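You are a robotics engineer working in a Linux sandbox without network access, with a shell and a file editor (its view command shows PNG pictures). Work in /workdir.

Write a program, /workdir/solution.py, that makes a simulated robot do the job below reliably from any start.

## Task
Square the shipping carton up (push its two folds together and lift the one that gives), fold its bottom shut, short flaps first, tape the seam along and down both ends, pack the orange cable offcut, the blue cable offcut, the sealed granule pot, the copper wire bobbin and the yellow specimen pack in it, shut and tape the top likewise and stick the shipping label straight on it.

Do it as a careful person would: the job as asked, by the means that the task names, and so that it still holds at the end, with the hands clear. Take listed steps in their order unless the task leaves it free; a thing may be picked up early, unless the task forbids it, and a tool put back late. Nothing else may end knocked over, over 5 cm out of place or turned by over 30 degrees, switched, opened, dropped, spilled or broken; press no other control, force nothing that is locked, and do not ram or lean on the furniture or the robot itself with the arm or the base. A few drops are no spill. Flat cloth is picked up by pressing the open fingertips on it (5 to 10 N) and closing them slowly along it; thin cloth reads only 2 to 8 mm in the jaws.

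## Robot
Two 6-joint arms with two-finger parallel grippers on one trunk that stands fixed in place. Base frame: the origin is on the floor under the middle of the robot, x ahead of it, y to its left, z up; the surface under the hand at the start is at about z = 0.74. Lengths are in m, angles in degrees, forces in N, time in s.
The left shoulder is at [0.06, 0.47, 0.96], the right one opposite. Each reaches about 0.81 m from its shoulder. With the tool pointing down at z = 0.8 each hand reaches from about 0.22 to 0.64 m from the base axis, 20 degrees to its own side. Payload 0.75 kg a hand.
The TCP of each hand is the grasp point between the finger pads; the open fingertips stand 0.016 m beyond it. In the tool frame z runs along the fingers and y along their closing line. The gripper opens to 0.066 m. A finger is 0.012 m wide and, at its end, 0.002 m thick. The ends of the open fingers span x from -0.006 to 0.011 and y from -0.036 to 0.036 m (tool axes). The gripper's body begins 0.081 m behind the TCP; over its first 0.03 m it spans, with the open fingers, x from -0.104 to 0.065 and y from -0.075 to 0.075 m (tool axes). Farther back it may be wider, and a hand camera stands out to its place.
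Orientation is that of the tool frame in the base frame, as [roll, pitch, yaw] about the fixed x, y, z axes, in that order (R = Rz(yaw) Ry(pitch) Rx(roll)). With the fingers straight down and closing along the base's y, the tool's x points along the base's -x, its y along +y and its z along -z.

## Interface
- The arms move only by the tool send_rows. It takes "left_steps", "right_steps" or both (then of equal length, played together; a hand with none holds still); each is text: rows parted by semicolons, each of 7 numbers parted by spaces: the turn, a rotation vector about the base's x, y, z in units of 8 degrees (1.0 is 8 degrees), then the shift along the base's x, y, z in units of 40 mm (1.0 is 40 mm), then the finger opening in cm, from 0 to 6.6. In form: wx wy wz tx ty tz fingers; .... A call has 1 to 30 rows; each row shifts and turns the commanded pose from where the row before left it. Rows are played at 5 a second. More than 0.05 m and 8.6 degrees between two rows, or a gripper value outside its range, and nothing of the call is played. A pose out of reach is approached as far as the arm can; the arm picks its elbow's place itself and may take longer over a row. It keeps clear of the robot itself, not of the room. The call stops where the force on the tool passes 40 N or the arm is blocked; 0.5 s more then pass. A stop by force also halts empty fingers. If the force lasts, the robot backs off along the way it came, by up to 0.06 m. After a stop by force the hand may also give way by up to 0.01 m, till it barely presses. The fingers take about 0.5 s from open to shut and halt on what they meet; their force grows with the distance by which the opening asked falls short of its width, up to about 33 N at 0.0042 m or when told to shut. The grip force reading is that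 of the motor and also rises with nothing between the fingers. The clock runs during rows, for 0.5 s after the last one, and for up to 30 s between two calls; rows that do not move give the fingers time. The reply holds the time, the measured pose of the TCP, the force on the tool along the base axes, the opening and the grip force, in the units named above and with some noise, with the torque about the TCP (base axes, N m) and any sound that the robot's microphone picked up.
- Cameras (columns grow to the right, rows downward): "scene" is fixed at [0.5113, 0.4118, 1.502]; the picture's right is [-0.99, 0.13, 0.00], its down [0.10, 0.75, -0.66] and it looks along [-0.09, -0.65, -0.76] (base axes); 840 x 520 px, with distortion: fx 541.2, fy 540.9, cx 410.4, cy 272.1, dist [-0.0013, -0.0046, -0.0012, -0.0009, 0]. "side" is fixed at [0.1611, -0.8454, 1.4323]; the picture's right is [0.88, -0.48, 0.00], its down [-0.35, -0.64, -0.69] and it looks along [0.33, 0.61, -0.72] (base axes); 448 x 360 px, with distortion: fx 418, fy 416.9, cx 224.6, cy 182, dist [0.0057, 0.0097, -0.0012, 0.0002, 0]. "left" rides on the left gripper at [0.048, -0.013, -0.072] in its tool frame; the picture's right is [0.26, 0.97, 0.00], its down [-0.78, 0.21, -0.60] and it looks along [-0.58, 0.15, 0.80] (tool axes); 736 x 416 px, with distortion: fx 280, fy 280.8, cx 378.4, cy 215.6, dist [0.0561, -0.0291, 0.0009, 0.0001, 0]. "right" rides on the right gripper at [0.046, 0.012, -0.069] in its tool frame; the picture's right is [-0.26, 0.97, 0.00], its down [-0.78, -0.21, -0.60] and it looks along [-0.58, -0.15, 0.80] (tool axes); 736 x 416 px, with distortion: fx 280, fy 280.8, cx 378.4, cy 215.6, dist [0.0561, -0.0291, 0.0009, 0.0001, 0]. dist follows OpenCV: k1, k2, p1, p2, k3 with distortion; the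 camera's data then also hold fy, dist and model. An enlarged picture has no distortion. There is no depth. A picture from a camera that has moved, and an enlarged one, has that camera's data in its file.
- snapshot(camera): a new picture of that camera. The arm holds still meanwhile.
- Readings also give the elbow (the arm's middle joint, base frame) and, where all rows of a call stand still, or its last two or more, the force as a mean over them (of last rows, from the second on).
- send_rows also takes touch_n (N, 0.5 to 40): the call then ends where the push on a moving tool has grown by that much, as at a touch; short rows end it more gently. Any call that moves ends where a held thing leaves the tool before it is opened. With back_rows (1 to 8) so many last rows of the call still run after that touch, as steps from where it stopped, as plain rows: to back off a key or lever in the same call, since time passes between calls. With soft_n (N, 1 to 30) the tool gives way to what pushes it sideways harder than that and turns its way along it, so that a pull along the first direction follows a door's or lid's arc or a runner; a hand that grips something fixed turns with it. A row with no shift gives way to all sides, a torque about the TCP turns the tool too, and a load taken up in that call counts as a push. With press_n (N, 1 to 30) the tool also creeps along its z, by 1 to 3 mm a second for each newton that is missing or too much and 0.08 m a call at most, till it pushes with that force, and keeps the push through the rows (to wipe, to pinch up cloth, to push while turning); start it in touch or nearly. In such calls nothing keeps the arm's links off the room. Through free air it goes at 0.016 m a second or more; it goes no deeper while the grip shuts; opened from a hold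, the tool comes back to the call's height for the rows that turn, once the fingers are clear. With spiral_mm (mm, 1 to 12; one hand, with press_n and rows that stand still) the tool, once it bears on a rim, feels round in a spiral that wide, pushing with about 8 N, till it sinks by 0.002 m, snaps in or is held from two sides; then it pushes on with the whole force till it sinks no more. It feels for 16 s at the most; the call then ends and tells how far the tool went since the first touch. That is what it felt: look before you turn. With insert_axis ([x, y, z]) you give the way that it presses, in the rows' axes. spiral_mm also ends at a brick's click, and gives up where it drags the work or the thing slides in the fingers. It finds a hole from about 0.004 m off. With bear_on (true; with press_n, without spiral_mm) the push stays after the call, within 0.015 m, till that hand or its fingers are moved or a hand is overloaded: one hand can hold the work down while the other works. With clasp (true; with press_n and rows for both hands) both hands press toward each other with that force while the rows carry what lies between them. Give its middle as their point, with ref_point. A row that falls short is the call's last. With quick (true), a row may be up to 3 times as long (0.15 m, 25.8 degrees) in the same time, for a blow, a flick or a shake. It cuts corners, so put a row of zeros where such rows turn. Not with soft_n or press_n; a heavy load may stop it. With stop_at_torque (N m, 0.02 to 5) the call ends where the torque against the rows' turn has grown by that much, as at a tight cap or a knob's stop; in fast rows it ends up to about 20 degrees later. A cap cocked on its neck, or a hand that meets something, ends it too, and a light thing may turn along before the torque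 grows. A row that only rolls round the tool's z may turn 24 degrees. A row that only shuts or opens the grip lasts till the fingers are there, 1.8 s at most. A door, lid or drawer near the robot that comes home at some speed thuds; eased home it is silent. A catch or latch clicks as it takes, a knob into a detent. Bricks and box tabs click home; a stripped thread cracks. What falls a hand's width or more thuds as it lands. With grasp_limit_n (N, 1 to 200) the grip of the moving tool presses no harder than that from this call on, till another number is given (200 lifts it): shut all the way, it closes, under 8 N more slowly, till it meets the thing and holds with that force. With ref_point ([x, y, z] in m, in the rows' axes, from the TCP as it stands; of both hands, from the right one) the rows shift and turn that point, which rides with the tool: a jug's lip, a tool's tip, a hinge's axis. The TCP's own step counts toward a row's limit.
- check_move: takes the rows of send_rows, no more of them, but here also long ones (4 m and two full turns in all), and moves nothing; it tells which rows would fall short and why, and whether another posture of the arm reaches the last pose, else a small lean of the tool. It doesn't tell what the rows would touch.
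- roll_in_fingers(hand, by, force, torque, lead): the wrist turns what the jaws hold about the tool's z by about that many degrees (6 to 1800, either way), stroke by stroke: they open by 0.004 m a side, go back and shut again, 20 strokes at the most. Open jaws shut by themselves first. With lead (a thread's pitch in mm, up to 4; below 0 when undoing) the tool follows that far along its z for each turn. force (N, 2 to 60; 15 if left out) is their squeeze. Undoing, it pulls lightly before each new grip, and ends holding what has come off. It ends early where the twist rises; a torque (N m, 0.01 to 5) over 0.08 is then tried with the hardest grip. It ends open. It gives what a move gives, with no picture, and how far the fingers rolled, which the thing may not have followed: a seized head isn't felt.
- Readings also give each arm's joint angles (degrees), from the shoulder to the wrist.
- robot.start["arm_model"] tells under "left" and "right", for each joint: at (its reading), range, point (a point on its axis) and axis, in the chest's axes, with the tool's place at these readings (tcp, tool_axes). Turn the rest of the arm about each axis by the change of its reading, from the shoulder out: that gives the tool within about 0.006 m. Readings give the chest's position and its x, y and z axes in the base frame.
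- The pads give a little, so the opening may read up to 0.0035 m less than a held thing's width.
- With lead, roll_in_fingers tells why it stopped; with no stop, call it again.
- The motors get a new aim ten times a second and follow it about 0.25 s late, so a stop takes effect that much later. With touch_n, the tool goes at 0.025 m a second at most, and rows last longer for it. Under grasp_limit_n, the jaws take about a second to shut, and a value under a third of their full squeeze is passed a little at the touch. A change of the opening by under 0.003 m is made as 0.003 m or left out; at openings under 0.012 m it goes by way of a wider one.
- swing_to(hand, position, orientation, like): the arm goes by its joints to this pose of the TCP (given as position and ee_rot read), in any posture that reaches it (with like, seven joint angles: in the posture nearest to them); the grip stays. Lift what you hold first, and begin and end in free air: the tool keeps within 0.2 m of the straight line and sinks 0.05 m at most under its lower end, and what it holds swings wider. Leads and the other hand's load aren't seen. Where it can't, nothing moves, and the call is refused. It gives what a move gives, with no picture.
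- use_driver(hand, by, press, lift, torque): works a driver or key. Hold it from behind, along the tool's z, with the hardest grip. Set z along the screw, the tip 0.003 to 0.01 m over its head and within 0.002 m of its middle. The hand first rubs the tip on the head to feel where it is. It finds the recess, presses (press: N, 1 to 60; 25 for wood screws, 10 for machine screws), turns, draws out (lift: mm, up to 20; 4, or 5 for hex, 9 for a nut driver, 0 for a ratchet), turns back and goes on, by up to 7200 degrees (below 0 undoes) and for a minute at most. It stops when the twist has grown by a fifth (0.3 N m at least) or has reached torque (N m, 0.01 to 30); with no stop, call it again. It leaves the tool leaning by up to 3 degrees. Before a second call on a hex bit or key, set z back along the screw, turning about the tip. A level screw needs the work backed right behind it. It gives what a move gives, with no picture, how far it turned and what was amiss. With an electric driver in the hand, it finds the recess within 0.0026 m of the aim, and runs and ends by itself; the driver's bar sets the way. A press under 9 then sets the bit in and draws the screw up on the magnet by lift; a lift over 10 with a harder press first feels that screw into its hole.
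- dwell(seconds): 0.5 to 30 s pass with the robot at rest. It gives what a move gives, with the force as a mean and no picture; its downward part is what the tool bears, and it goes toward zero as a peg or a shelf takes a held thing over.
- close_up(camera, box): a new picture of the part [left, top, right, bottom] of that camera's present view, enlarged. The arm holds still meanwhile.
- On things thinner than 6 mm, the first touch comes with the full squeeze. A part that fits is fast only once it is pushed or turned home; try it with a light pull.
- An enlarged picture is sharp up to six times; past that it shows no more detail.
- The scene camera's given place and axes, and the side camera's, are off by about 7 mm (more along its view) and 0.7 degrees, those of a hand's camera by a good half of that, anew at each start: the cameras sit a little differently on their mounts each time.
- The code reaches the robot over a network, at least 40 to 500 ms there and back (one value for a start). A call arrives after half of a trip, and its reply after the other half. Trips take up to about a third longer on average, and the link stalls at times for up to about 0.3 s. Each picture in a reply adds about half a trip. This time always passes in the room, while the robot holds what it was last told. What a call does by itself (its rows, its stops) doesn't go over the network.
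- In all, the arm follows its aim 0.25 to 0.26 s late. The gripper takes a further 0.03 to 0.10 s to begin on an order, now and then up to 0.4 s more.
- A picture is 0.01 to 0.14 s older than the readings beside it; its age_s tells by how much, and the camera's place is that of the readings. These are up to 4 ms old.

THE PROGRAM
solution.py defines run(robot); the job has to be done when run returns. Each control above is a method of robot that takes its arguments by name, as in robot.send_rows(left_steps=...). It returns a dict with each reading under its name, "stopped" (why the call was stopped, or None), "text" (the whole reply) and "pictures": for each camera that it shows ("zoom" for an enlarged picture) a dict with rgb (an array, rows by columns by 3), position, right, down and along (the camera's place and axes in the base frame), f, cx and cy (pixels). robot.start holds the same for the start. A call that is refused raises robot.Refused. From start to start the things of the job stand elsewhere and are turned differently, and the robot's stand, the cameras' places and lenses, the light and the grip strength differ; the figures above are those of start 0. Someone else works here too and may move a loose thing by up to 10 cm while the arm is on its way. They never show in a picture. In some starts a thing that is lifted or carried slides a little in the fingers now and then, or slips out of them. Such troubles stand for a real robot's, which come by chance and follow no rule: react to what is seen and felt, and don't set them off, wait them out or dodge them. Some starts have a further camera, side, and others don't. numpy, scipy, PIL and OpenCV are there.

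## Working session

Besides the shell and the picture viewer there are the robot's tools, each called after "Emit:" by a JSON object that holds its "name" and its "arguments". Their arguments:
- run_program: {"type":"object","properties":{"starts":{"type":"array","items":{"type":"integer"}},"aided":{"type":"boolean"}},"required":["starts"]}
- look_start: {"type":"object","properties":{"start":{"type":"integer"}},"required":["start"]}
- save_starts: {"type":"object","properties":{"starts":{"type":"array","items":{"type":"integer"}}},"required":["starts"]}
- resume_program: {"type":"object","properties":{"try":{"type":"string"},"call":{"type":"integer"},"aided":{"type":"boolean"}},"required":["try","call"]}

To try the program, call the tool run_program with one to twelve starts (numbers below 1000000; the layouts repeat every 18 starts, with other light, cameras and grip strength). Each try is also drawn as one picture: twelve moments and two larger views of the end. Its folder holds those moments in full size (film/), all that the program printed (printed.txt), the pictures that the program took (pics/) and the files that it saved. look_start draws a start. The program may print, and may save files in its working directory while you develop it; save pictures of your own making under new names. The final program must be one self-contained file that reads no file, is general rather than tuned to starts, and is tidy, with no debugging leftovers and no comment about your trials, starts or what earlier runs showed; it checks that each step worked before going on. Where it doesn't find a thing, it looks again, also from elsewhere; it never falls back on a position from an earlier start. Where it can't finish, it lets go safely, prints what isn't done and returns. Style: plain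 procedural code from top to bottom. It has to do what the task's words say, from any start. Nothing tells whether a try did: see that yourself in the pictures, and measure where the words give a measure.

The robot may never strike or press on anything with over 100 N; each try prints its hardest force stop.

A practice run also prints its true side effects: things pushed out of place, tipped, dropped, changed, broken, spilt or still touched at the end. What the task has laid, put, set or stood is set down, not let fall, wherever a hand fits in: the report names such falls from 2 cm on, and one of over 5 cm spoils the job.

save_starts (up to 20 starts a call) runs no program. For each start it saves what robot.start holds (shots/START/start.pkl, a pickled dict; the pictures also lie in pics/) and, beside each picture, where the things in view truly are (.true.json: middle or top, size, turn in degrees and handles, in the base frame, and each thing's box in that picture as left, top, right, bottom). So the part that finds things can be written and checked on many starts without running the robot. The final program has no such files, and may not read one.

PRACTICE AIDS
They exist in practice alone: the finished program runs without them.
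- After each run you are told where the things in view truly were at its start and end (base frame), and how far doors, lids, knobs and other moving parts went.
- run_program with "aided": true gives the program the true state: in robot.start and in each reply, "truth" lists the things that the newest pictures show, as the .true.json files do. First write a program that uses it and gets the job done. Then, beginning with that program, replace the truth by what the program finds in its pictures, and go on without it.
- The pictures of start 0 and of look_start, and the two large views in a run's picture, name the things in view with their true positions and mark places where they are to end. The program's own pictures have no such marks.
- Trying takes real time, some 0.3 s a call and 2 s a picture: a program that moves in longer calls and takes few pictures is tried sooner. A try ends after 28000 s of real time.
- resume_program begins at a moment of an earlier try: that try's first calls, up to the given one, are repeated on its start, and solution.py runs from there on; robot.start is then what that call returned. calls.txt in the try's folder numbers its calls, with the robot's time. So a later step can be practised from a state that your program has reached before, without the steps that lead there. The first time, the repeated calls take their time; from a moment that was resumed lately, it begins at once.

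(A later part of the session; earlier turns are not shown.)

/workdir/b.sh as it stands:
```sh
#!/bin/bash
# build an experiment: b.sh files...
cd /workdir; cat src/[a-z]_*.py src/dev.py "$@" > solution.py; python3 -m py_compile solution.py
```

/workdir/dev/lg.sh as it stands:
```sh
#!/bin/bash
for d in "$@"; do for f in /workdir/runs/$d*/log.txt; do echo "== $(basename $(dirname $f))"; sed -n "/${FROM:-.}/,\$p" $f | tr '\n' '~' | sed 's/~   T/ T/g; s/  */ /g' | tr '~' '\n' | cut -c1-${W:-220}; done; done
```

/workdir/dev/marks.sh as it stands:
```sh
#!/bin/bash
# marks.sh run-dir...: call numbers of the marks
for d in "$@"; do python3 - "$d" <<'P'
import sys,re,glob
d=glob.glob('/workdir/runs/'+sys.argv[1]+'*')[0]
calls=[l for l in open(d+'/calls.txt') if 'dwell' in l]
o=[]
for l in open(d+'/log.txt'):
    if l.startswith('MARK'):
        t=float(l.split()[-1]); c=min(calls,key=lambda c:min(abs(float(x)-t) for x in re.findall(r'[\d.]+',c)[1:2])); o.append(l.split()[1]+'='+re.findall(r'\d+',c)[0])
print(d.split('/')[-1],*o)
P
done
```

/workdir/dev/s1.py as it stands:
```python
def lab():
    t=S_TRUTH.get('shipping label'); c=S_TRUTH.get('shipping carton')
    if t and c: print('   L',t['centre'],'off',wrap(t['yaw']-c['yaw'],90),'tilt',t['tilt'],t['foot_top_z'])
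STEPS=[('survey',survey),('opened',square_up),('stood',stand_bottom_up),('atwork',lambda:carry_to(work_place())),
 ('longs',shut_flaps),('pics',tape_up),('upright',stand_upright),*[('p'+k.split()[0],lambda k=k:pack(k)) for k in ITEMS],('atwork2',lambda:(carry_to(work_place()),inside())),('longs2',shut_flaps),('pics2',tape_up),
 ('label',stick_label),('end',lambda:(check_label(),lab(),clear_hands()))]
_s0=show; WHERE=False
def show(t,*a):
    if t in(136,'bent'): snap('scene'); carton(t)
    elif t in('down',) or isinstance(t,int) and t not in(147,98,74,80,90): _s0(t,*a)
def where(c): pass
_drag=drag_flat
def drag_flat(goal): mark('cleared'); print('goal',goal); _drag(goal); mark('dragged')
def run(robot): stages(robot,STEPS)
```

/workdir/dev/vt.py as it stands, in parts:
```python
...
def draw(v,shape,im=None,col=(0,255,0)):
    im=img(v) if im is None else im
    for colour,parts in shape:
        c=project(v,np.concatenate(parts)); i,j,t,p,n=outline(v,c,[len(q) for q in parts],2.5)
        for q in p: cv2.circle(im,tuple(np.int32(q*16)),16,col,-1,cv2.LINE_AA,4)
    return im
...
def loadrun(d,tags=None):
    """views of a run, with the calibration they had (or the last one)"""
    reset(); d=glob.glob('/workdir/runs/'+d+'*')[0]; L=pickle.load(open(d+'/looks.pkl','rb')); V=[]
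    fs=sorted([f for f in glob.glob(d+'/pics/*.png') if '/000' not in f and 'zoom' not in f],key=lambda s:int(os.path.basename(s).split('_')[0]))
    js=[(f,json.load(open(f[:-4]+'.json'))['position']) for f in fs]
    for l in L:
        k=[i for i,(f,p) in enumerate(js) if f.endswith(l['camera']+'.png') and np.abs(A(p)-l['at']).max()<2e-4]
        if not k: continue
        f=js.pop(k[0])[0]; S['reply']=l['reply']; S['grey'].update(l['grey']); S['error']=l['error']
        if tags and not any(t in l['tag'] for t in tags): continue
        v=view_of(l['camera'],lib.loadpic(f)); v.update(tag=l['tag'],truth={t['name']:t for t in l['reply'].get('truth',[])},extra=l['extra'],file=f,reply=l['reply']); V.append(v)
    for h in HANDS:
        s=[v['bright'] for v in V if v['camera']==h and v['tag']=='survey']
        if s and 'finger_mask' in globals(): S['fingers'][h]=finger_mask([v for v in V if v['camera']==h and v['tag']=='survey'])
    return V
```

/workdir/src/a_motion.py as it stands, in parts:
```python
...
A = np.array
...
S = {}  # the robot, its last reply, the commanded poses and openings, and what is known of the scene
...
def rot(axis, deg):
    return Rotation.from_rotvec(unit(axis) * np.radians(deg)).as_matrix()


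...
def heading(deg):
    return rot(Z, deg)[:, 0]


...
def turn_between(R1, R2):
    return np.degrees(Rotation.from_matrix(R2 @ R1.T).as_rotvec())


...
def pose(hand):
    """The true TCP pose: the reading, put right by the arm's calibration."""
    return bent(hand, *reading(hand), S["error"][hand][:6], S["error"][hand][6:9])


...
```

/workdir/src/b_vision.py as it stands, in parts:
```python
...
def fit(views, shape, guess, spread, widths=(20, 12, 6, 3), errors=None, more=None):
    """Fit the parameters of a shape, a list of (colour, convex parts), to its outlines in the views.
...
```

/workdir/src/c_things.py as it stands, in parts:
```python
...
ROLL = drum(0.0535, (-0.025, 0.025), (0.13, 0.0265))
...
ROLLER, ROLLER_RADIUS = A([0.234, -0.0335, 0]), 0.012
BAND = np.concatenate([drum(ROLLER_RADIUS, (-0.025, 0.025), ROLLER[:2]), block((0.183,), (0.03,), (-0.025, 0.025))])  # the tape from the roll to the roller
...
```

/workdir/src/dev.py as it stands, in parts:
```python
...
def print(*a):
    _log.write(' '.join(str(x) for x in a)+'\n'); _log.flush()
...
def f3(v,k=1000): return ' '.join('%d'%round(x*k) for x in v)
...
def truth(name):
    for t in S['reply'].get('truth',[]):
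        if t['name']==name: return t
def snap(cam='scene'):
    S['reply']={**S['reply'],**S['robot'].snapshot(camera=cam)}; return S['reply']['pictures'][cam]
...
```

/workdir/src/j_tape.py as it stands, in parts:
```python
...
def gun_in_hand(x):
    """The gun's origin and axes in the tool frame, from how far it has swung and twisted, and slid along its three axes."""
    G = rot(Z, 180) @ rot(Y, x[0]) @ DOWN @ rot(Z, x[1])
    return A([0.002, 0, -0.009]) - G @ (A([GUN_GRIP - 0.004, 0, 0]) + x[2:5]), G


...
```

```bash
cd /workdir; cat > dev/t_gun.py <<'P'
exec(open('dev/vt.py').read())
def shape(x):
    (p,R),(o,G)=pose('right'),gun_in_hand(x)
    W=lambda c:p+(o+c@G.T)@R.T
    return [('tape',[W(ROLL),W(BAND)])]
rows=[]
for r in sys.argv[1:]:
    V=[v for v in loadrun(r) if v['camera']=='left' and 'gun' in v['extra']][-3:]
    ims=[]
    for v in V:
        S['reply']=v['reply']
        x,sd,ag=fit([v],shape,[52,0,0,0,0],(8, 0.7, 0.006, 0.002, 0.004),(30,20,12,8,5,3))
        (p,R),(o,G)=pose('right'),gun_in_hand(x)
        print(r,x[:2],x[2:]*1e3,ag.ravel(),'roller',(p+R@(o+G@ROLLER))*1e3)
        ims.append(draw(v,shape(x))[:330,170:580])
    rows.append(np.hstack(ims))
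cv2.imwrite('/tmp/a.png',np.vstack(rows))
P
python3 dev/t_gun.py 080_start0 080_start8 080_start13
```

```text
080_start0 [52.5  0. ] [ 0.59 -0.02  0.38] [ 3 63] roller [ 389.06 -184.48 1030.54]
080_start0 [51.21  0.  ] [ 0.28  0.   -0.21] [ 3 72] roller [ 385.8  -187.8  1030.65]
080_start0 [51.73  0.  ] [ 0.14  0.   -0.08] [ 0 71] roller [ 387.46 -186.12 1030.62]
080_start8 [52.  0.] [0. 0. 0.] [ 0 58] roller [ 396.5  -184.04 1024.28]
080_start8 [52.  0.] [0. 0. 0.] [ 0 71] roller [ 396.7  -183.94 1024.78]
080_start8 [51.31  0.  ] [ 0.33  0.01 -0.21] [ 1 67] roller [ 395.26 -185.3  1025.41]
080_start13 [51.64  0.01] [ 1.22 -0.02 -0.  ] [ 1 84] roller [ 366.72 -188.06  943.9 ]
080_start13 [51.81  0.  ] [ 0.25 -0.01 -0.  ] [ 1 64] roller [ 367.14 -187.57  943.41]
080_start13 [52.  0.] [0. 0. 0.] [ 0 70] roller [ 367.92 -186.74  943.41]
```

View /tmp/a.png

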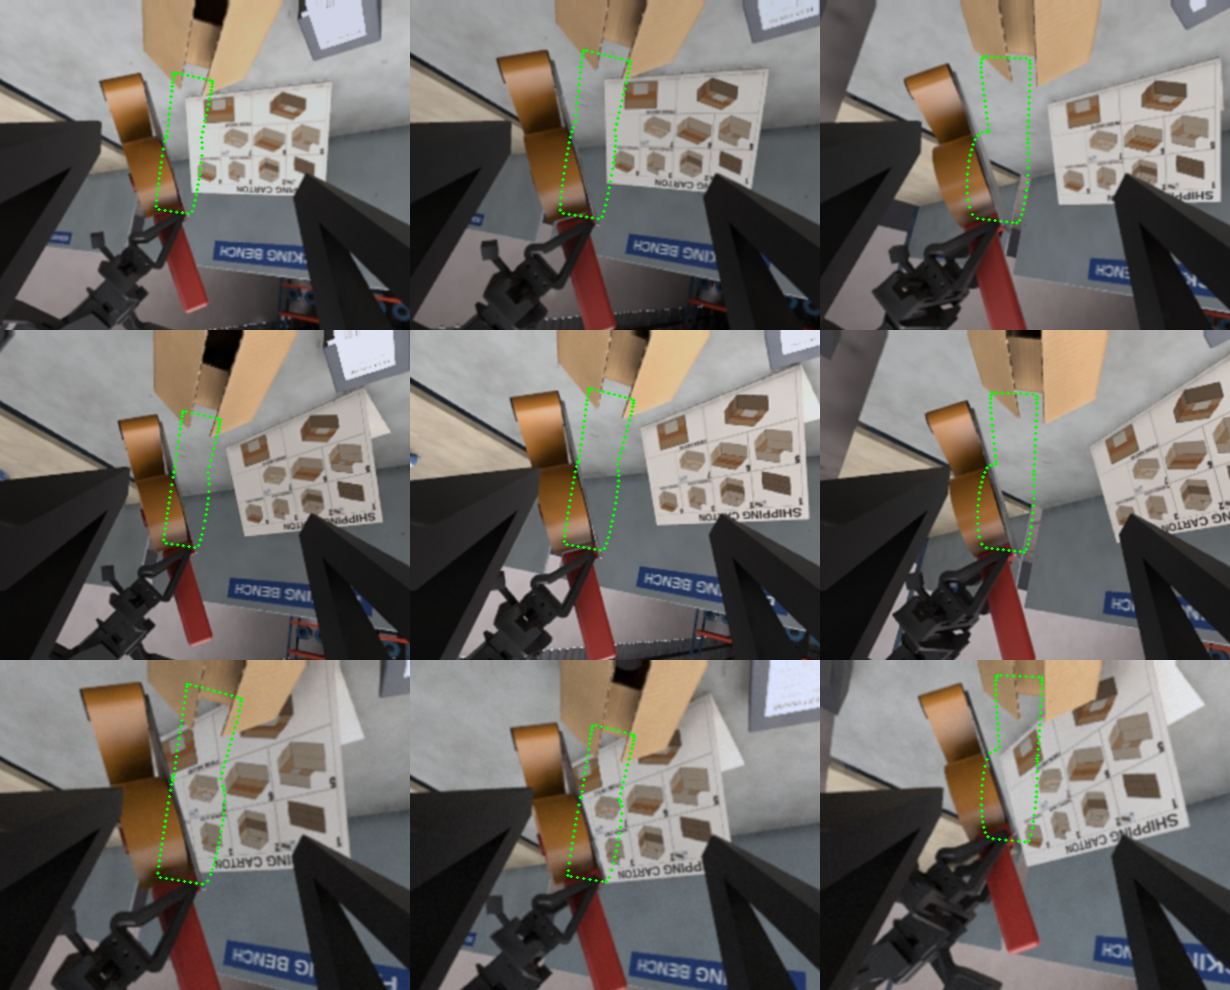

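```bash
cd /workdir; cat > dev/t_gun2.py <<'P'
exec(open('dev/vt.py').read())
def shape(x):
    (p,R),(o,G)=pose('right'),gun_in_hand(x)
    W=lambda c:p+(o+c@G.T)@R.T
    return [('tape',[W(ROLL),W(BAND)])]
for r in sys.argv[1:]:
    V=[v for v in loadrun(r) if v['camera']=='left' and 'gun' in v['extra'] and 0.015<v['reply']['right_finger_gap']<0.027 and v['reply']['right_position'][2]>1.05]
    for v in V:
        S['reply']=v['reply']; res=[]
        for a in (37,52,67,82):
            x,sd,ag=fit([v],shape,[a,0,0,0,0],(8, 0.7, 0.006, 0.002, 0.004),(30,20,12,8,5,3)); res.append((ag[0,0],ag[0,1],x))
        g,n,x=max(res,key=lambda r:r[0])
        t=v['truth'].get('red tape gun'); tr=''
        if t:
            p,R=pose('right'); R=R@rot(Z,180); h=R.T@(A(t['handles'][0])-p); d=R.T@(A(t['centre'])-A(t['handles'][0]))
            a=np.degrees(np.arctan2(d[2],-d[0])); s=np.degrees(np.arcsin(d[1]/np.linalg.norm(d)))-10.3
            o,G=gun_in_hand(A([a,s,0,0,0])); tr=np.r_[a,s,1e3*G.T@(o-rot(Z,180)@h)]
        print(r,v['reply']['time_s'],'grip',v['reply']['right_grip_force'],v['reply']['right_finger_gap'],x[:2],x[2:]*1e3,g,n,'true',tr)
P
python3 dev/t_gun2.py 080_start0 080_start8 080_start13 080_start1/ 080_start2 080_start5
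```

```text
080_start0 436.1 grip 33.4 0.0218 [26.08  0.07] [ 1.48 -0.27 -0.84] 40 66 true [26.48 -0.68 -1.65  1.37 -7.64]
080_start0 437.6 grip 32.6 0.0218 [26.06  0.08] [ 1.32 -0.34 -1.27] 45 75 true [26.48 -0.68 -1.89  1.36 -7.67]
080_start0 439.5 grip 32.8 0.0218 [25.68  0.05] [ 1.67 -0.18 -0.52] 25 69 true [26.36 -0.72 -2.21  1.4  -7.82]
080_start8 372.3 grip 33.0 0.0219 [28.12  0.12] [ 5.39 -0.44 -0.67] 27 56 true [27.7   0.56  1.15  1.26 -1.23]
080_start8 373.8 grip 32.7 0.0219 [27.88  0.12] [ 4.79 -0.45 -1.47] 34 65 true [27.59  0.03  2.12  1.83 -0.49]
080_start8 375.5 grip 32.8 0.0219 [29.08  0.16] [ 5.14 -0.53 -0.26] 16 58 true [27.49  0.03  1.89  1.83 -0.52]
080_start13 384.5 grip 33.2 0.0218 [29.75  0.04] [ 1.4  -0.14 -0.79] 26 59 true [30.18  0.53 -1.86  4.96 -0.46]
080_start13 1099.3 grip 32.5 0.0218 [25.27  0.23] [ 1.22 -0.78 -2.09] 38 78 true [25.86  0.47 -0.87  4.97 -1.09]
080_start13 1100.5 grip 32.8 0.0218 [25.44  0.05] [ 0.71 -0.2  -0.87] 27 60 true [26.14  0.33 -0.52  4.99 -1.28]
080_start13 1102.1 grip 32.6 0.0218 [25.59  0.13] [ 2.54 -0.37 -2.26] 28 63 true [25.39  0.82 -0.53  5.23 -1.26]Traceback (most recent call last):
  File "/workdir/dev/t_gun2.py", line 7, in <module>
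    V=[v for v in loadrun(r) if v['camera']=='left' and 'gun' in v['extra'] and 0.015<v['reply']['right_finger_gap']<0.027 and v['reply']['right_position'][2]>1.05]
                  ~~~~~~~^^^
  File "<string>", line 24, in loadrun
NotADirectoryError: [Errno 20] Not a directory: '/workdir/runs/080_start1/log.txt/looks.pkl'
```

```bash
cd /workdir; FROM="MARK longs " W=200 dev/lg.sh 080_start1/ | grep -v '~ *rip' | head -70
```

```text
== basename: extra operand ‘/workdir/runs/080_start1/film.png’
Try 'basename --help' for more information.
sed: can't read /workdir/runs/080_start1/*/log.txt: No such file or directory
```

```bash
cd /workdir; sed -i "s#glob.glob('/workdir/runs/'+d+'\*')\[0\]#sorted(glob.glob('/workdir/runs/'+d+'*'))[0]#" dev/vt.py; sed -i "s#glob.glob('/workdir/runs/'+sys.argv\[1\]+'\*')\[0\]#sorted(glob.glob('/workdir/runs/'+sys.argv[1]+'*'))[0]#" dev/marks.sh
cat > dev/lg.sh <<'P'
#!/bin/bash
for d in "$@"; do fs=/workdir/runs/$d/log.txt; [ -f $fs ] || fs=$(ls /workdir/runs/$d*/log.txt); for f in $fs; do echo "== $(basename $(dirname $f))"; sed -n "/${FROM:-.}/,/${TO:-ZZZZ}/p" $f | tr '\n' '^' | sed 's/\^   T/ T/g; s/\^    ~/ ~/g; s/  */ /g' | tr '^' '\n' | sed 's/a ripping sound[^,;~]*/rip/g' | cut -c1-${W:-220}; done; done
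P
python3 dev/t_gun2.py 080_start1 080_start2 080_start5;  FROM="MARK longs " W=200 dev/lg.sh 080_start1 | head -60
```

```text
080_start1 368.0 grip 33.1 0.0216 [34.49 -0.08] [-3.64  0.25 -0.59] 28 62 true [ 35.58  -0.95  -8.06  -4.91 -11.4 ]
080_start2 460.9 grip 26.0 0.022 [44.8  -0.06] [-2.38  0.19  0.38] 19 59 true [48.44 -0.05 -4.77  3.03 -5.91]
080_start2 1240.0 grip 26.3 0.0216 [53.41 -0.17] [-6.29  0.47  1.23] 47 83 true [54.25  0.28 -7.05  2.81  2.8 ]
080_start5 480.8 grip 23.6 0.0219 [49.2  -0.01] [-0.84  0.04  1.23] 22 55 true [50.03  0.17 -8.13  6.82 -0.32]
080_start5 1399.8 grip 24.4 0.0219 [51.74 -0.13] [-5.37  0.36  1.14] 52 86 true [52.12  0.51 -5.54  5.76  3.19]
== 080_start1
MARK longs t= 333.3 ~ rip ~ rip, rip ~ rip ~ rip, rip, rip ~ rip, rip, rip, rip, rip ~ rip, rip ~ rip ~ rip ~ snap
 BOX bottom up 353 -168 -48 3 86 89 93 94 agree 0.74 T C(285 -230 876) yaw-49 W=90 bb=90 fb=90 lb=90 rb=91
 tape 95 96 96 97 96 95 94 97 91 92 91 89 | 33 unseen 0
 tape 103 94 106 98 89 | 35 unseen 0
 tape 72 76 79 84 85 80 82 79 81 84 84 86 | 33 unseen 0
 tape 72 71 70 72 69 | 38 unseen 0
MARK pics t= 483.9
 place [ 0.375 -0.24 -90. ]
 BOX bottom up 377 -242 -93 -1 86 90 93 94 agree 0.71 T C(287 -244 876) yaw-91 W=90 bb=90 fb=90 lb=90 rb=90
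 BOX upright 472 -246 -93 0 0 -1 7 1 agree 0.78 T C(431 -253 742) yaw-94 W=90 bb=90 fb=90 lb=90 rb=90
MARK upright t= 546.9
 [564] take left orange cab False tilt 0 gap 43.6
 [565] take left orange cab False tilt 0 gap 65.6
 [574] take left orange cab True tilt 0 gap 28.0
 set left 300 0 66 True
 [600] take right orange cab True tilt 0 gap 27.2
 BOX upright 476 -250 -95 1 -1 -1 5 1 agree 0.76 T C(431 -253 742) yaw-94 W=90 bb=90 fb=90 lb=90 rb=90
 STOP stopped in row 3 (right hand): F passed its limit at 52 N (the readings are from after the
 STOP stopped in row 6 (right hand): F passed its limit at 47 N (the readings are from after the
 STOP stopped in row 4 (right hand): F passed its limit at 47 N (the readings are from after the
 BOX upright 477 -252 -95 1 -1 -1 5 1 agree 0.80 T C(432 -252 742) yaw-94 W=90 bb=90 fb=90 lb=90 rb=90
 STOP stopped in row 6 (right hand): F passed its limit at 48 N (the readings are from after the
 STOP stopped in row 5 (right hand): F passed its limit at 53 N (the readings are from after the
 STOP stopped in row 6 (right hand): F passed its limit at 46 N (the readings are from after the
 STOP stopped in row 4 (right hand): F passed its limit at 54 N (the readings are from after the
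 BOX upright 481 -250 -95 1 -1 -1 5 1 agree 0.72 T C(436 -251 742) yaw-93 W=90 bb=90 fb=90 lb=90 rb=90
 STOP stopped in row 6 (right hand): F passed its limit at 44 N (the readings are from after the
 STOP stopped in row 2 (right hand): F passed its limit at 42 N (the readings are from after the
 STOP stopped in row 6 (right hand): F passed its limit at 46 N (the readings are from after the
 STOP stopped in row 4 (right hand): F passed its limit at 53 N (the readings are from after the
 BOX upright 486 -249 -95 0 -1 -2 5 1 agree 0.77 T C(441 -249 742) yaw-94 W=90 bb=90 fb=90 lb=90 rb=90 lt=2
 STOP stopped in row 6 (right hand): F passed its limit at 48 N (the readings are from after the
 STOP stopped in row 4 (right hand): F passed its limit at 50 N (the readings are from after the
 STOP stopped in row 5 (right hand): F passed its limit at 49 N (the readings are from after the
 STOP stopped in row 4 (right hand): F passed its limit at 55 N (the readings are from after the
 BOX upright 484 -246 -93 2 0 -3 3 1 agree 0.74 T C(443 -250 742) yaw-94 W=91 bb=90 fb=90 lb=90 rb=90 lt=2
 STOP stopped in row 6 (right hand): F passed its limit at 42 N (the readings are from after the
 STOP stopped in row 2 (right hand): F passed its limit at 44 N (the readings are from after the
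 STOP stopped in row 6 (right hand): F passed its limit at 46 N (the readings are from after the
 STOP stopped in row 4 (right hand): F passed its limit at 51 N (the readings are from after the
FAILED porange the orange cable offcut would not go into the carton
```

```bash
cd /workdir; ls runs/080_start1/film; dev/marks.sh 080_start0 080_start1 080_start2 080_start5 080_start8 080_start13; W=170 dev/lg.sh 080_start2 | sed 's/ ~ rip[, rip]*/r/g' | cut -c1-150
```

```text
00_0s.png
01_23s.png
02_65s.png
03_89s.png
04_115s.png
05_150s.png
06_215s.png
07_267s.png
08_343s.png
09_430s.png
10_575s.png
11_657s.png
080_start0 survey=29 cleared=85 dragged=94 opened=112 stood=128 atwork=140 longs=175
080_start1 survey=29 cleared=64 dragged=73 opened=91 stood=106 atwork=117 longs=152 pics=204 upright=234
080_start2 survey=29 cleared=83 dragged=92 opened=110 stood=125 atwork=143 longs=178 pics=231 upright=261 porange=301 pblue=339 psealed=378 pcopper=417 pyellow=453 atwork2=473 longs2=508 pics2=560 label=587 end=596
080_start5 survey=29 cleared=63 dragged=84 opened=102 stood=118 atwork=127 longs=162 pics=216 upright=247 porange=288 pblue=328 psealed=370 pcopper=410 pyellow=451 atwork2=465 longs2=500 pics2=554 label=581 end=590
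080_start8 survey=29 cleared=52 dragged=61 opened=81 stood=97 atwork=108 longs=143
080_start13 survey=29 cleared=65 dragged=74 opened=92 stood=108 atwork=120 longs=155 pics=207 upright=257 porange=295 pblue=332 psealed=371 pcopper=410 pyellow=448 atwork2=461 longs2=496
== 080_start2
 edge 0.254 leaflet None
MARK survey t= 70.5
 [87] take left blue cable True tilt 0 gap 23.4
 touched left 381 292 742 F -2 0 3
 set left 384 290 4 True
 touched left 354 -40 760 F -3 5 -1
 [109] take left orange cab False tilt 9 gap 43.9
 STOP stopped in row 3 (left hand): the held thing left the tool; the commanded pose is now the 
 [125] take left orange cab False tilt 9 gap 43.6
 [137] take left orange cab True tilt 9 gap 31.0
 set left 524 290 66 True
MARK cleared t= 156.2
goal [ 0.335 -0.32 -90. ]
 FLAT 462 -305 -98.9 true 463 -305 -99.0
 spot -13 -33 11 to 335 -320 -90
 FLAT 337 -320 -92.0 true 337 -320 -92.0
MARK dragged t= 172.5 T 136 C(344 -211 742) yaw-92 W=135
 BOX lying 340 -213 -92 4 0 1 0 0 agree 0.61 T C(344 -215 742) yaw-92 W=92
MARK opened t= 244.2
 BOX bottom up 378 -166 -89 0 0 0 -1 2 agree 0.86 T C(294 -168 876) yaw-91 W=91
MARK stood t= 278.7
 gaps 2.5 2.9
 BOX bottom up 368 -159 -51 5 -15 -13 0 1 agree 0.77 T C(304 -218 876) yaw-49 W=92 lb=-14 rb=-14
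 gaps 2.5 2.5
 BOX bottom up 366 -167 -46 1 -14 -13 0 1 agree 0.76 T C(302 -226 876) yaw-45 W=88 lb=-14 rb=-15
MARK atwork t= 328.2 T bent C(303 -224 877) yaw-45 W=90 lb=142 rb=147
 BOX bottom up 364 -165 -45 3 88 88 -2 0 agree 0.78 T C(303 -224 876) yaw-44 W=90 lb=88 rb=90 T bent C(309 -217 876) yaw-46 W=89 bb=90 fb=90 lb=90 rb=
 BOX bottom up 370 -163 -46 3 89 87 54 59 agree 0.84 T C(306 -220 876) yaw-46 W=89 bb=52 fb=53 lb=88 rb=90
MARK longs t= 420.2r~ rip, ripr~ rip, rip, ripr~ ripr~ ripr~ snap
 BOX bottom up 373 -164 -46 2 89 88 91 91 agree 0.83 T C(309 -223 876) yaw-45 W=89 bb=90 fb=90 lb=91 rb=92
 tape 98 98 99 99 99 100 102 101 100 99 96 97 | 34 unseen 0
 tape 88 89 92 92 93 | 39 unseen 0
 tape 81 83 84 85 89 87 81 78 80 81 84 84 | 34 unseen 0
 tape 77 76 78 86 79 | 38 unseen 0
MARK pics t= 588.0
 place [ 0.39 -0.26 -90. ]
 BOX bottom up 391 -253 -88 -1 89 88 90 91 agree 0.74 T C(304 -256 876) yaw-89 W=89 bb=90 fb=90 lb=90 rb=91
 BOX upright 396 -247 -88 -1 1 1 0 3 agree 0.81 T C(484 -246 792) yaw-89 W=89
MARK upright t= 657.3
 [678] take left orange cab True tilt 0 gap 28.8
 set left 304 0 96 True
 [710] take right orange cab True tilt 0 gap 28.8
 BOX upright 397 -252 -89 0 1 0 1 3 agree 0.81 T C(484 -246 792) yaw-89 W=89 lb=90
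 down r(450 -228 751) e(-2 -2 3) F(-4 -2 7)
MARK porange t= 744.3
 [761] take left blue cable True tilt 0 gap 23.4
 touched left 297 -1 740 F -1 4 0
 set left 304 0 94 True
 [794] take right blue cable True tilt 0 gap 23.8
 BOX upright 398 -252 -89 0 1 -1 1 3 agree 0.83 T C(484 -246 792) yaw-89 W=89 lb=90 ft=-2
 down r(348 -229 752) e(0 0 5) F(-6 -4 11)
MARK pblue t= 828.4
 [845] take left sealed gra True tilt 0 gap 39.6
 set left 304 0 -89 True
 [872] take right sealed gra True tilt 0 gap 40.7
 BOX upright 397 -252 -88 0 2 -1 0 3 agree 0.81 T C(484 -246 792) yaw-89 W=89 fb=90 bt=-2
 down r(396 -254 761) e(-3 -2 2) F(0 1 9)
MARK psealed t= 905.3
 [922] take left copper wir True tilt 0 gap 42.5
 set left 304 0 -30 True
 [949] take right copper wir True tilt 0 gap 42.5
 BOX upright 398 -252 -88 0 2 -2 0 3 agree 0.86 T C(484 -246 792) yaw-89 W=89 fb=90 bt=-2
 down r(397 -255 794) e(-1 -3 2) F(0 1 5)
MARK pcopper t= 980.5
 [996] take left yellow spe True tilt 0 gap 40.3
 set left 324 0 -6 True
 [1023] take right yellow spe True tilt 12 gap 40.3
 BOX upright 398 -252 -88 0 2 -2 0 4 agree 0.85 T C(484 -246 792) yaw-89 W=89 bb=90 lb=90 bt=-2
 down r(388 -175 758) e(-3 1 4) F(1 0 8)
MARK pyellow t= 1050.5
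 STOP left: row 2 (row 2: the arm is stretched; short by 0.011 m and 1.0 degrees)
 gaps 2.5 2.5
 BOX upright 366 -160 -49 5 -3 -14 0 0 agree 0.68 T C(429 -100 792) yaw-49 W=89 fb=90 lb=90 lt=-14 rt=-16
 gaps 2.9 2.9
 BOX upright 372 -171 -49 2 0 -14 1 0 agree 0.67 T C(431 -108 792) yaw-48 W=89 fb=90 lb=90 lt=-14 rt=-16
 IN off(-30 49 20) off(-28 -55 19) pot(-2 -2 23) bob(0 -1 61) pac(-77 -10 21) T C(431 -108 792) yaw-48 W=89 lb=90 lt=-14 rt=-16
MARK atwork2 t= 1105.5 T bent C(431 -108 792) yaw-48 W=89 bb=90 fb=90 lb=90 rb=90 lt=137 rt=148
 BOX upright 369 -169 -48 5 88 88 1 1 agree 0.75 T C(431 -108 792) yaw-48 W=89 fb=90 lb=90 lt=83 rt=92 T bent C(431 -108 792) yaw-48 W=89 bb=90 fb=90 
 BOX upright 360 -159 -48 12 88 89 50 56 agree 0.78 T C(432 -108 792) yaw-48 W=89 fb=90 lb=90 bt=53 ft=52 lt=88 rt=92
MARK longs2 t= 1199.9r~ rip, ripr~ rip, rip, ripr~ rip, ripr~ rip, snap, rip ~ snap
 BOX upright 361 -161 -50 5 89 91 95 89 agree 0.75 T C(424 -100 792) yaw-49 W=89 lb=90 bt=90 ft=90 lt=91 rt=92
 tape 97 99 101 100 100 98 99 98 98 101 99 97 | 34 unseen 0
 tape 88 86 89 89 89 | 39 unseen 0
 tape 79 83 85 88 88 87 87 84 80 80 83 84 | 33 unseen 0
 tape 79 77 82 76 76 | 37 unseen 0
MARK pics2 t= 1368.0
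 held (-63, 90) -2 4 [ 0.8668 34.8229 18.1466] [[58 74]]
MARK label t= 1456.8
 BOX upright 362 -160 -50 4 89 91 95 89 agree 0.71 T C(425 -100 792) yaw-49 W=89 fb=90 lb=90 bt=90 ft=90 lt=90 rt=92
 label [ 0.3756 -0.1134 -50.2851] [ 0.3799 -0.1182 -49.7012]
 L [0.372, -0.113, 0.845] off -1.0 tilt 0 [0.844, 0.845]
MARK end t= 1479.3
```

```bash
cd /workdir; cat > dev/e42.py <<'P'
DBG=True
STEPS=STEPS[:7]
P
./b.sh dev/gun2.py dev/s1.py dev/e42.py; FROM="MARK pics " TO="MARK upright" W=170 dev/lg.sh 080_start13 080_start5
```

```text
== 080_start13
MARK pics t= 501.7
 [517] take left sealed gra True tilt 0 gap 40.0
 set left 512 290 -89 True
 place [ 0.345 -0.22 -90. ]
 BOX bottom up 345 -219 -89 -5 88 84 88 87 agree 0.70 T C(255 -217 876) yaw-89 W=89 bb=90 fb=90 lb=90 rb=91
 BOX upright 351 -215 -91 1 0 9 2 1 agree 0.70 T C(433 -218 792) yaw-91 W=89 bb=90 rb=90
MARK upright t= 596.6
== 080_start5
MARK pics t= 621.6
 place [ 0.39 -0.16 -90. ]
 BOX bottom up 394 -158 -89 0 88 89 92 91 agree 0.76 T C(305 -158 876) yaw-89 W=89 bb=90 fb=90 lb=91 rb=91
 BOX upright 398 -156 -90 1 1 6 1 1 agree 0.80 T C(480 -152 792) yaw-90 W=89 rb=90
MARK upright t= 699.7
```

Emit:
{"name": "resume_program", "arguments": {"try": "080_start1", "call": 204, "aided": true}}

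```text
start 1: the program ran to its end; ended at 548 s after 40 calls; force stops 0; side effects: none; picture: runs/081_start1/film.png
truly, at the start (base frame, m): shipping carton middle [0.389, -0.181, 0.742], turned -105.0 degrees; orange cable offcut middle [0.298, 0.011, 0.754], turned 7.0 degrees; shipping carton inside top [0.346, -0.169, 0.828], turned -105.0 degrees; blue cable offcut middle [0.325, 0.07, 0.752], turned 0.0 degrees; sealed granule pot middle [0.375, 0.131, 0.76], turned -124.0 degrees; copper wire bobbin middle [0.285, 0.27, 0.758], turned 134.0 degrees; yellow specimen pack middle [0.433, 0.266, 0.754], turned -154.0 degrees; shipping label middle [0.55, 0.076, 0.815], turned -113.0 degrees; shipping carton left bottom flap middle [0.312, -0.123, 0.749], turned to 0.0 degrees (shut 90.0, open 0.0); shipping carton front bottom flap middle [0.298, -0.156, 0.742], turned to 0.0 degrees (shut 90.0, open 0.0); shipping carton left wall middle [0.398, -0.147, 0.749], turned to 2.0 degrees (shut 90.0, open 0.0); shipping carton left top flap middle [0.485, -0.171, 0.749], turned to 0.0 degrees (shut 90.0, open 0.0); shipping carton front top flap middle [0.479, -0.206, 0.742], turned to 0.0 degrees (shut 90.0, open 0.0); shipping carton back bottom flap middle [0.253, -0.32, 0.752], turned to 0.0 degrees (shut 90.0, open 0.0); shipping carton back wall middle [0.344, -0.345, 0.752], turned to 178.0 degrees (shut 90.0, open 0.0); label feeder middle [0.574, 0.066, 0.777], turned -113.0 degrees
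truly, at the end (base frame, m): shipping carton middle [0.379, -0.25, 0.792], turned -94.0 degrees; orange cable offcut middle [0.315, 0.203, 0.754], turned 7.0 degrees; shipping carton inside top [0.292, -0.244, 0.748], turned -94.0 degrees; blue cable offcut middle [0.379, 0.363, 0.752], turned 0.0 degrees; sealed granule pot middle [0.375, 0.131, 0.76], turned -124.0 degrees; copper wire bobbin middle [0.285, 0.27, 0.758], turned 134.0 degrees; yellow specimen pack middle [0.433, 0.266, 0.754], turned -154.0 degrees; shipping label middle [0.55, 0.076, 0.815], turned -113.0 degrees; shipping carton right top flap middle [0.285, -0.365, 0.882], turned to 0.0 degrees (shut 90.0, open 0.0); shipping carton front top flap middle [0.379, -0.25, 0.886], turned to -0.1 degrees (shut 90.0, open 0.0); shipping carton right wall middle [0.284, -0.365, 0.792], turned to 90.2 degrees (shut 90.0, open 0.0); shipping carton back top flap middle [0.206, -0.238, 0.886], turned to 0.5 degrees (shut 90.0, open 0.0); shipping carton right bottom flap middle [0.287, -0.322, 0.746], turned to 90.0 degrees (shut 90.0, open 0.0); shipping carton front bottom flap middle [0.336, -0.247, 0.742], turned to 90.2 degrees (shut 90.0, open 0.0); shipping carton left top flap middle [0.3, -0.122, 0.882], turned to -0.0 degrees (shut 90.0, open 0.0); shipping carton back wall middle [0.206, -0.238, 0.792], turned to 89.8 degrees (shut 90.0, open 0.0)
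truly, parts that move: shipping carton left bottom flap turns from 90 (shut) to 0 (open) degrees: 0 at the start, -29.3 to 144.8 on the way, 90 at the end; shipping carton front bottom flap turns from 90 (shut) to 0 (open) degrees: 0 at the start, 0 to 90.3 on the way, 90.2 at the end; shipping carton left wall turns from 90 (shut) to 0 (open) degrees: 2 at the start, 2 to 135 on the way, 90.2 at the end; shipping carton left top flap turns from 90 (shut) to 0 (open) degrees: 0 at the start, 0 to 0 on the way, -0 at the end; shipping carton front top flap turns from 90 (shut) to 0 (open) degrees: 0 at the start, -0.8 to 1.6 on the way, -0.1 at the end; shipping carton back bottom flap turns from 90 (shut) to 0 (open) degrees: 0 at the start, 0 to 90.3 on the way, 90.2 at the end; shipping carton back wall turns from 90 (shut) to 0 (open) degrees: 178 at the start, 45 to 178 on the way, 89.8 at the end; shipping carton back top flap turns from 90 (shut) to 0 (open) degrees: 0 at the start, -0.1 to 2.1 on the way, 0.5 at the end
```

```bash
cd /workdir; W=170 dev/lg.sh 081_start1; cd runs/081_start1/pics; python3 - <<'P'
import cv2,glob,numpy as np,os
fs=sorted(glob.glob('*scene.png'),key=lambda s:int(s.split('_')[0])); print(fs)
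fs=fs[-16:]
ims=[cv2.imread(f)[60:330,330:650] for f in fs]
while len(ims)%4: ims.append(ims[0]*0)
cv2.imwrite('/tmp/a.png',np.vstack([np.hstack(ims[i:i+4]) for i in range(0,len(ims),4)]))
P
```

```text
== 081_start1
resumed 080_start1 0.0003 pics
 place [ 0.375 -0.24 -90. ]
 c 355 -173 876 -51 40 0 lag 11 sq 5 None
 c 366 -211 876 -73 40 0 lag 9 sq 5 None
 BOX bottom up 377 -243 -93 -1 86 89 93 94 agree 0.69 T C(287 -244 876) yaw-91 W=90 bb=90 fb=90 lb=90 rb=90
 c 377 -243 865 -93 81 180 lag 11 sq 5 None
 c 377 -243 924 -93 87 180 lag 8 sq 5 None
 c 377 -243 960 -93 90 174 lag 8 sq 6 None
 c 377 -243 960 -93 90 128 lag 8 sq 6 None
 c 377 -243 960 -93 90 81 lag 9 sq 7 None
 c 377 -243 960 -93 90 35 lag 12 sq 6 None
 c 377 -243 948 -93 89 0 lag 9 sq 6 None
 c 377 -243 876 -93 84 0 lag 9 sq 6 None
 BOX upright 296 -239 -93 -2 0 10 0 0 agree 0.75 T C(379 -250 792) yaw-94 W=90 fb=90 rb=90
MARK upright t= 548.2
['251_scene.png', '253_scene.png', '263_scene.png', '265_scene.png', '267_scene.png', '269_scene.png', '271_scene.png', '273_scene.png', '275_scene.png', '277_scene.png']
```

View /tmp/a.png

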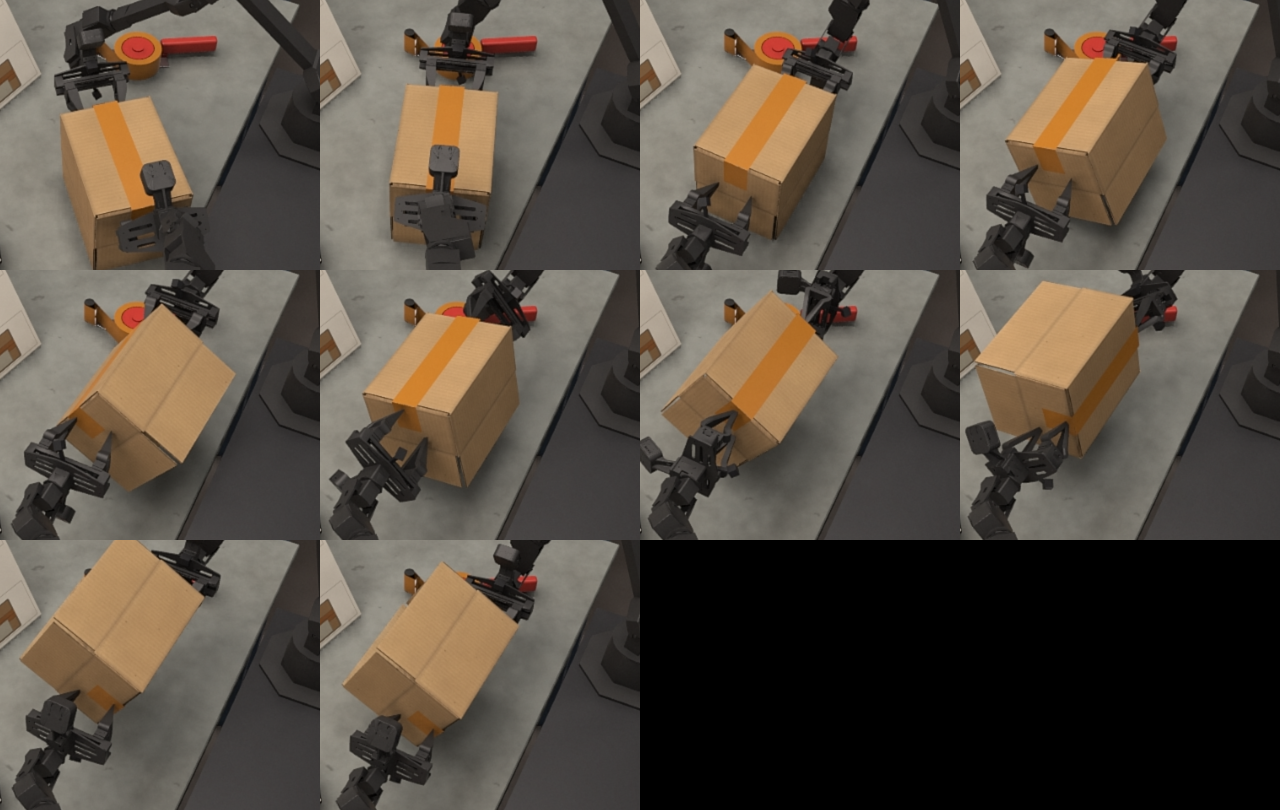

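```bash
cd /workdir; cat > dev/e42.py <<'P'
def dbg(way,lag,sq):
    e=heading(way[0][3]); n=heading(way[0][3]+90); snap('scene')
    o=[]
    for h,s in (('left',1),('right',-1)):
        p,R=pose(h); y=R[:,1]*(np.sign(R[:,1]@S['aim']['left'][1][:,1])); o.append('%s d=%.1f err %s F %s M %s'%(h[0],69*y@e*s,f3(turn_between(S['aim'][h][1],R)@rot(Z,way[0][3]),10),f3(A(S['reply'][h+'_contact_force'])@rot(Z,way[0][3]),1),f3(A(S['reply'][h+'_moment'])@rot(Z,way[0][3]),100)))
    t=truth('shipping carton')
    print('   c',f3(way[0][2:3]),f3(way[0][3:],1),'lag %d sq %d'%(lag*1e3,sq*1e3),*o,t and (f3(t['centre']),t['yaw'],t.get('tilt')))
STEPS=STEPS[:7]
P
./b.sh dev/gun2.py dev/s1.py dev/e42.py; grep -n . runs/081_start1/calls.txt | sed -n 205,222p; python3 - <<'P'
import pickle,glob,numpy as np
np.set_printoptions(precision=2,suppress=True,linewidth=200)
for f in sorted(glob.glob('/workdir/runs/080*/state2.pkl')):
    v=list(pickle.load(open(f,'rb')).values())[0]; print(f[14:-11],v['error']['left'][:6],v['error']['right'][:6])
P
```

```text
205:205 487.6 s send_rows
206:206 487.6 s snapshot
207:207 489.4 s send_rows
208:208 489.4 s snapshot
209:209 494.1 s send_rows
210:210 494.9 s send_rows
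211:211 496.8 s send_rows
212:212 496.9 s snapshot
213:213 499.1 s send_rows
214:214 499.1 s snapshot
215:215 501.2 s send_rows
216:216 502.7 s send_rows
217:217 507.0 s send_rows
218:218 507.1 s snapshot
219:219 507.2 s snapshot
220:220 515.7 s send_rows
221:221 519.5 s send_rows
222:222 520.5 s send_rows
080_start0 [ 0.65 -0.13  0.33 -2.31 -2.25  4.2 ] [-0.81  0.05 -0.12  3.37 -1.71  3.36]
080_start1 [ 0.74 -0.21  0.01 -2.1  -0.69 -4.71] [-1.21 -0.03 -0.47  6.57 -1.2   1.68]
080_start13 [ 0.88 -0.23 -0.01 -1.81  2.32 -0.18] [ 0.47  0.22 -0.14 -1.95 -2.38 -1.94]
080_start2 [ 0.58 -0.25  0.24 -3.5  -2.12 -3.62] [-0.19  0.19  0.   -0.1  -0.59  0.05]
080_start5 [ 0.16 -0.06 -0.05 -1.46 -0.06  1.84] [ 0.92  0.21  0.18 -4.57 -1.36  2.71]
080_start8 [ 0.89  0.04  0.28 -2.75 -0.7  -1.4 ] [-0.09  0.09 -0.08 -0.69 -1.05  1.03]
```

Emit:
{"name": "resume_program", "arguments": {"try": "080_start1", "call": 204, "aided": true}}

```text
start 1: the program ran to its end; ended at 549 s after 41 calls; force stops 0; side effects: none; picture: runs/082_start1/film.png
truly, at the start (base frame, m): shipping carton middle [0.389, -0.181, 0.742], turned -105.0 degrees; orange cable offcut middle [0.298, 0.011, 0.754], turned 7.0 degrees; shipping carton inside top [0.346, -0.169, 0.828], turned -105.0 degrees; blue cable offcut middle [0.325, 0.07, 0.752], turned 0.0 degrees; sealed granule pot middle [0.375, 0.131, 0.76], turned -124.0 degrees; copper wire bobbin middle [0.285, 0.27, 0.758], turned 134.0 degrees; yellow specimen pack middle [0.433, 0.266, 0.754], turned -154.0 degrees; shipping label middle [0.55, 0.076, 0.815], turned -113.0 degrees; shipping carton left bottom flap middle [0.312, -0.123, 0.749], turned to 0.0 degrees (shut 90.0, open 0.0); shipping carton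 front bottom flap middle [0.298, -0.156, 0.742], turned to 0.0 degrees (shut 90.0, open 0.0); shipping carton left wall middle [0.398, -0.147, 0.749], turned to 2.0 degrees (shut 90.0, open 0.0); shipping carton left top flap middle [0.485, -0.171, 0.749], turned to 0.0 degrees (shut 90.0, open 0.0); shipping carton front top flap middle [0.479, -0.206, 0.742], turned to 0.0 degrees (shut 90.0, open 0.0); shipping carton back bottom flap middle [0.253, -0.32, 0.752], turned to 0.0 degrees (shut 90.0, open 0.0); shipping carton back wall middle [0.344, -0.345, 0.752], turned to 178.0 degrees (shut 90.0, open 0.0); label feeder middle [0.574, 0.066, 0.777], turned -113.0 degrees
truly, at the end (base frame, m): shipping carton middle [0.458, -0.253, 0.792], turned -94.0 degrees; orange cable offcut middle [0.315, 0.203, 0.754], turned 7.0 degrees; shipping carton inside top [0.371, -0.247, 0.748], turned -94.0 degrees; blue cable offcut middle [0.379, 0.363, 0.752], turned 0.0 degrees; sealed granule pot middle [0.375, 0.131, 0.76], turned -124.0 degrees; copper wire bobbin middle [0.285, 0.27, 0.758], turned 134.0 degrees; yellow specimen pack middle [0.433, 0.266, 0.754], turned -154.0 degrees; shipping label middle [0.55, 0.076, 0.815], turned -113.0 degrees; shipping carton right top flap middle [0.363, -0.368, 0.882], turned to 0.0 degrees (shut 90.0, open 0.0); shipping carton front top flap middle [0.458, -0.253, 0.886], turned to -0.7 degrees (shut 90.0, open 0.0); shipping carton right wall middle [0.362, -0.368, 0.792], turned to 90.1 degrees (shut 90.0, open 0.0); shipping carton back top flap middle [0.286, -0.24, 0.886], turned to 1.2 degrees (shut 90.0, open 0.0); shipping carton right bottom flap middle [0.366, -0.325, 0.746], turned to 90.0 degrees (shut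 90.0, open 0.0); shipping carton back wall middle [0.285, -0.24, 0.792], turned to 89.9 degrees (shut 90.0, open 0.0); shipping carton left top flap middle [0.38, -0.125, 0.882], turned to -0.0 degrees (shut 90.0, open 0.0); shipping carton front bottom flap middle [0.415, -0.25, 0.742], turned to 90.2 degrees (shut 90.0, open 0.0)
truly, parts that move: shipping carton left bottom flap turns from 90 (shut) to 0 (open) degrees: 0 at the start, 0 to 90.5 on the way, 90 at the end; shipping carton front bottom flap turns from 90 (shut) to 0 (open) degrees: 0 at the start, 0 to 90.3 on the way, 90.2 at the end; shipping carton left wall turns from 90 (shut) to 0 (open) degrees: 2 at the start, 2 to 90.2 on the way, 90.1 at the end; shipping carton left top flap turns from 90 (shut) to 0 (open) degrees: 0 at the start, 0 to 0 on the way, -0 at the end; shipping carton front top flap turns from 90 (shut) to 0 (open) degrees: 0 at the start, -0.7 to 0.4 on the way, -0.7 at the end; shipping carton back bottom flap turns from 90 (shut) to 0 (open) degrees: 0 at the start, 0 to 90.3 on the way, 90.2 at the end; shipping carton back wall turns from 90 (shut) to 0 (open) degrees: 178 at the start, 89.8 to 178 on the way, 89.9 at the end; shipping carton right bottom flap turns from 90 (shut) to 0 (open) degrees: 90.6 at the start, 90 to 90.6 on the way, 90 at the end
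```

```bash
cd /workdir; W=210 dev/lg.sh 082
```

```text
== 082_start1
resumed 080_start1 0.0003 pics
 place [ 0.375 -0.24 -90. ]
 c 876 -51 40 0 lag 11 sq 5 l d=-2.8 err 7 12 -5 F -18 5 1 M -12 7 -32 r d=2.4 err 2 -2 -8 F 16 9 -5 M 0 18 39 ('286 -231 877', -49.0, 90)
 c 876 -73 40 0 lag 9 sq 5 l d=-3.2 err -5 14 -2 F -19 -3 0 M 11 -17 -24 r d=2.7 err 2 -8 -6 F 10 8 -6 M -4 10 36 ('281 -240 878', -71.0, 90)
 BOX bottom up 377 -242 -92 0 86 90 93 94 agree 0.70 T C(287 -243 876) yaw-91 W=90 bb=90 fb=90 lb=90 rb=90
 c 865 -92 81 180 lag 11 sq 5 l d=0.5 err 0 3 4 F -23 -10 7 M -16 -36 -59 r d=0.5 err -5 -1 -4 F 15 6 -6 M -10 28 45 ('292 -243 876', -93.0, 90)
 c 924 -92 87 180 lag 8 sq 5 l d=1.6 err -2 8 13 F 4 9 -7 M 8 19 -8 r d=0.3 err -8 0 -2 F 8 6 -7 M 5 -17 8 ('295 -242 938', -93.0, 96)
 c 960 -92 90 174 lag 8 sq 6 l d=1.6 err -4 4 13 F 3 9 -5 M 6 21 -5 r d=0.5 err -10 1 -4 F 8 6 -6 M 3 -26 4 ('297 -243 986', -94.0, 97)
 c 960 -92 90 128 lag 9 sq 6 l d=-0.2 err 2 4 2 F -17 -4 -1 M 0 21 -51 r d=0.4 err -8 -2 -7 F 14 4 -5 M 2 -17 18 ('300 -244 921', -94.0, 50)
 c 960 -92 90 81 lag 9 sq 7 l d=-0.6 err -2 5 -3 F -16 -5 1 M -10 -50 -5 r d=-0.6 err -9 -5 -10 F 14 5 -8 M 0 -19 -12 ('353 -246 877', -96.0, 4)
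 c 960 -92 90 35 lag 12 sq 5 l d=-1.3 err 0 19 -2 F -13 3 -1 M -10 -55 -68 r d=-2.4 err -9 -3 -24 F 17 6 -7 M -3 -28 -47 ('423 -257 882', -97.0, 42)
 c 948 -92 89 0 lag 10 sq 5 l d=0.4 err 0 29 -3 F -2 5 -4 M 1 0 -30 r d=-1.8 err -3 2 -15 F 9 3 -3 M 0 1 -24 ('459 -260 927', -96.0, 83)
 c 876 -92 84 0 lag 8 sq 6 l d=1.0 err 4 33 -8 F -17 -10 3 M -5 -15 -42 r d=-1.7 err 0 0 -14 F 7 -1 2 M -3 22 -29 ('457 -257 855', -94.0, 84)
 BOX upright 378 -239 -93 -1 1 11 3 -1 agree 0.76 T C(458 -253 792) yaw-94 W=90 fb=90 rb=90
MARK upright t= 549.2
```

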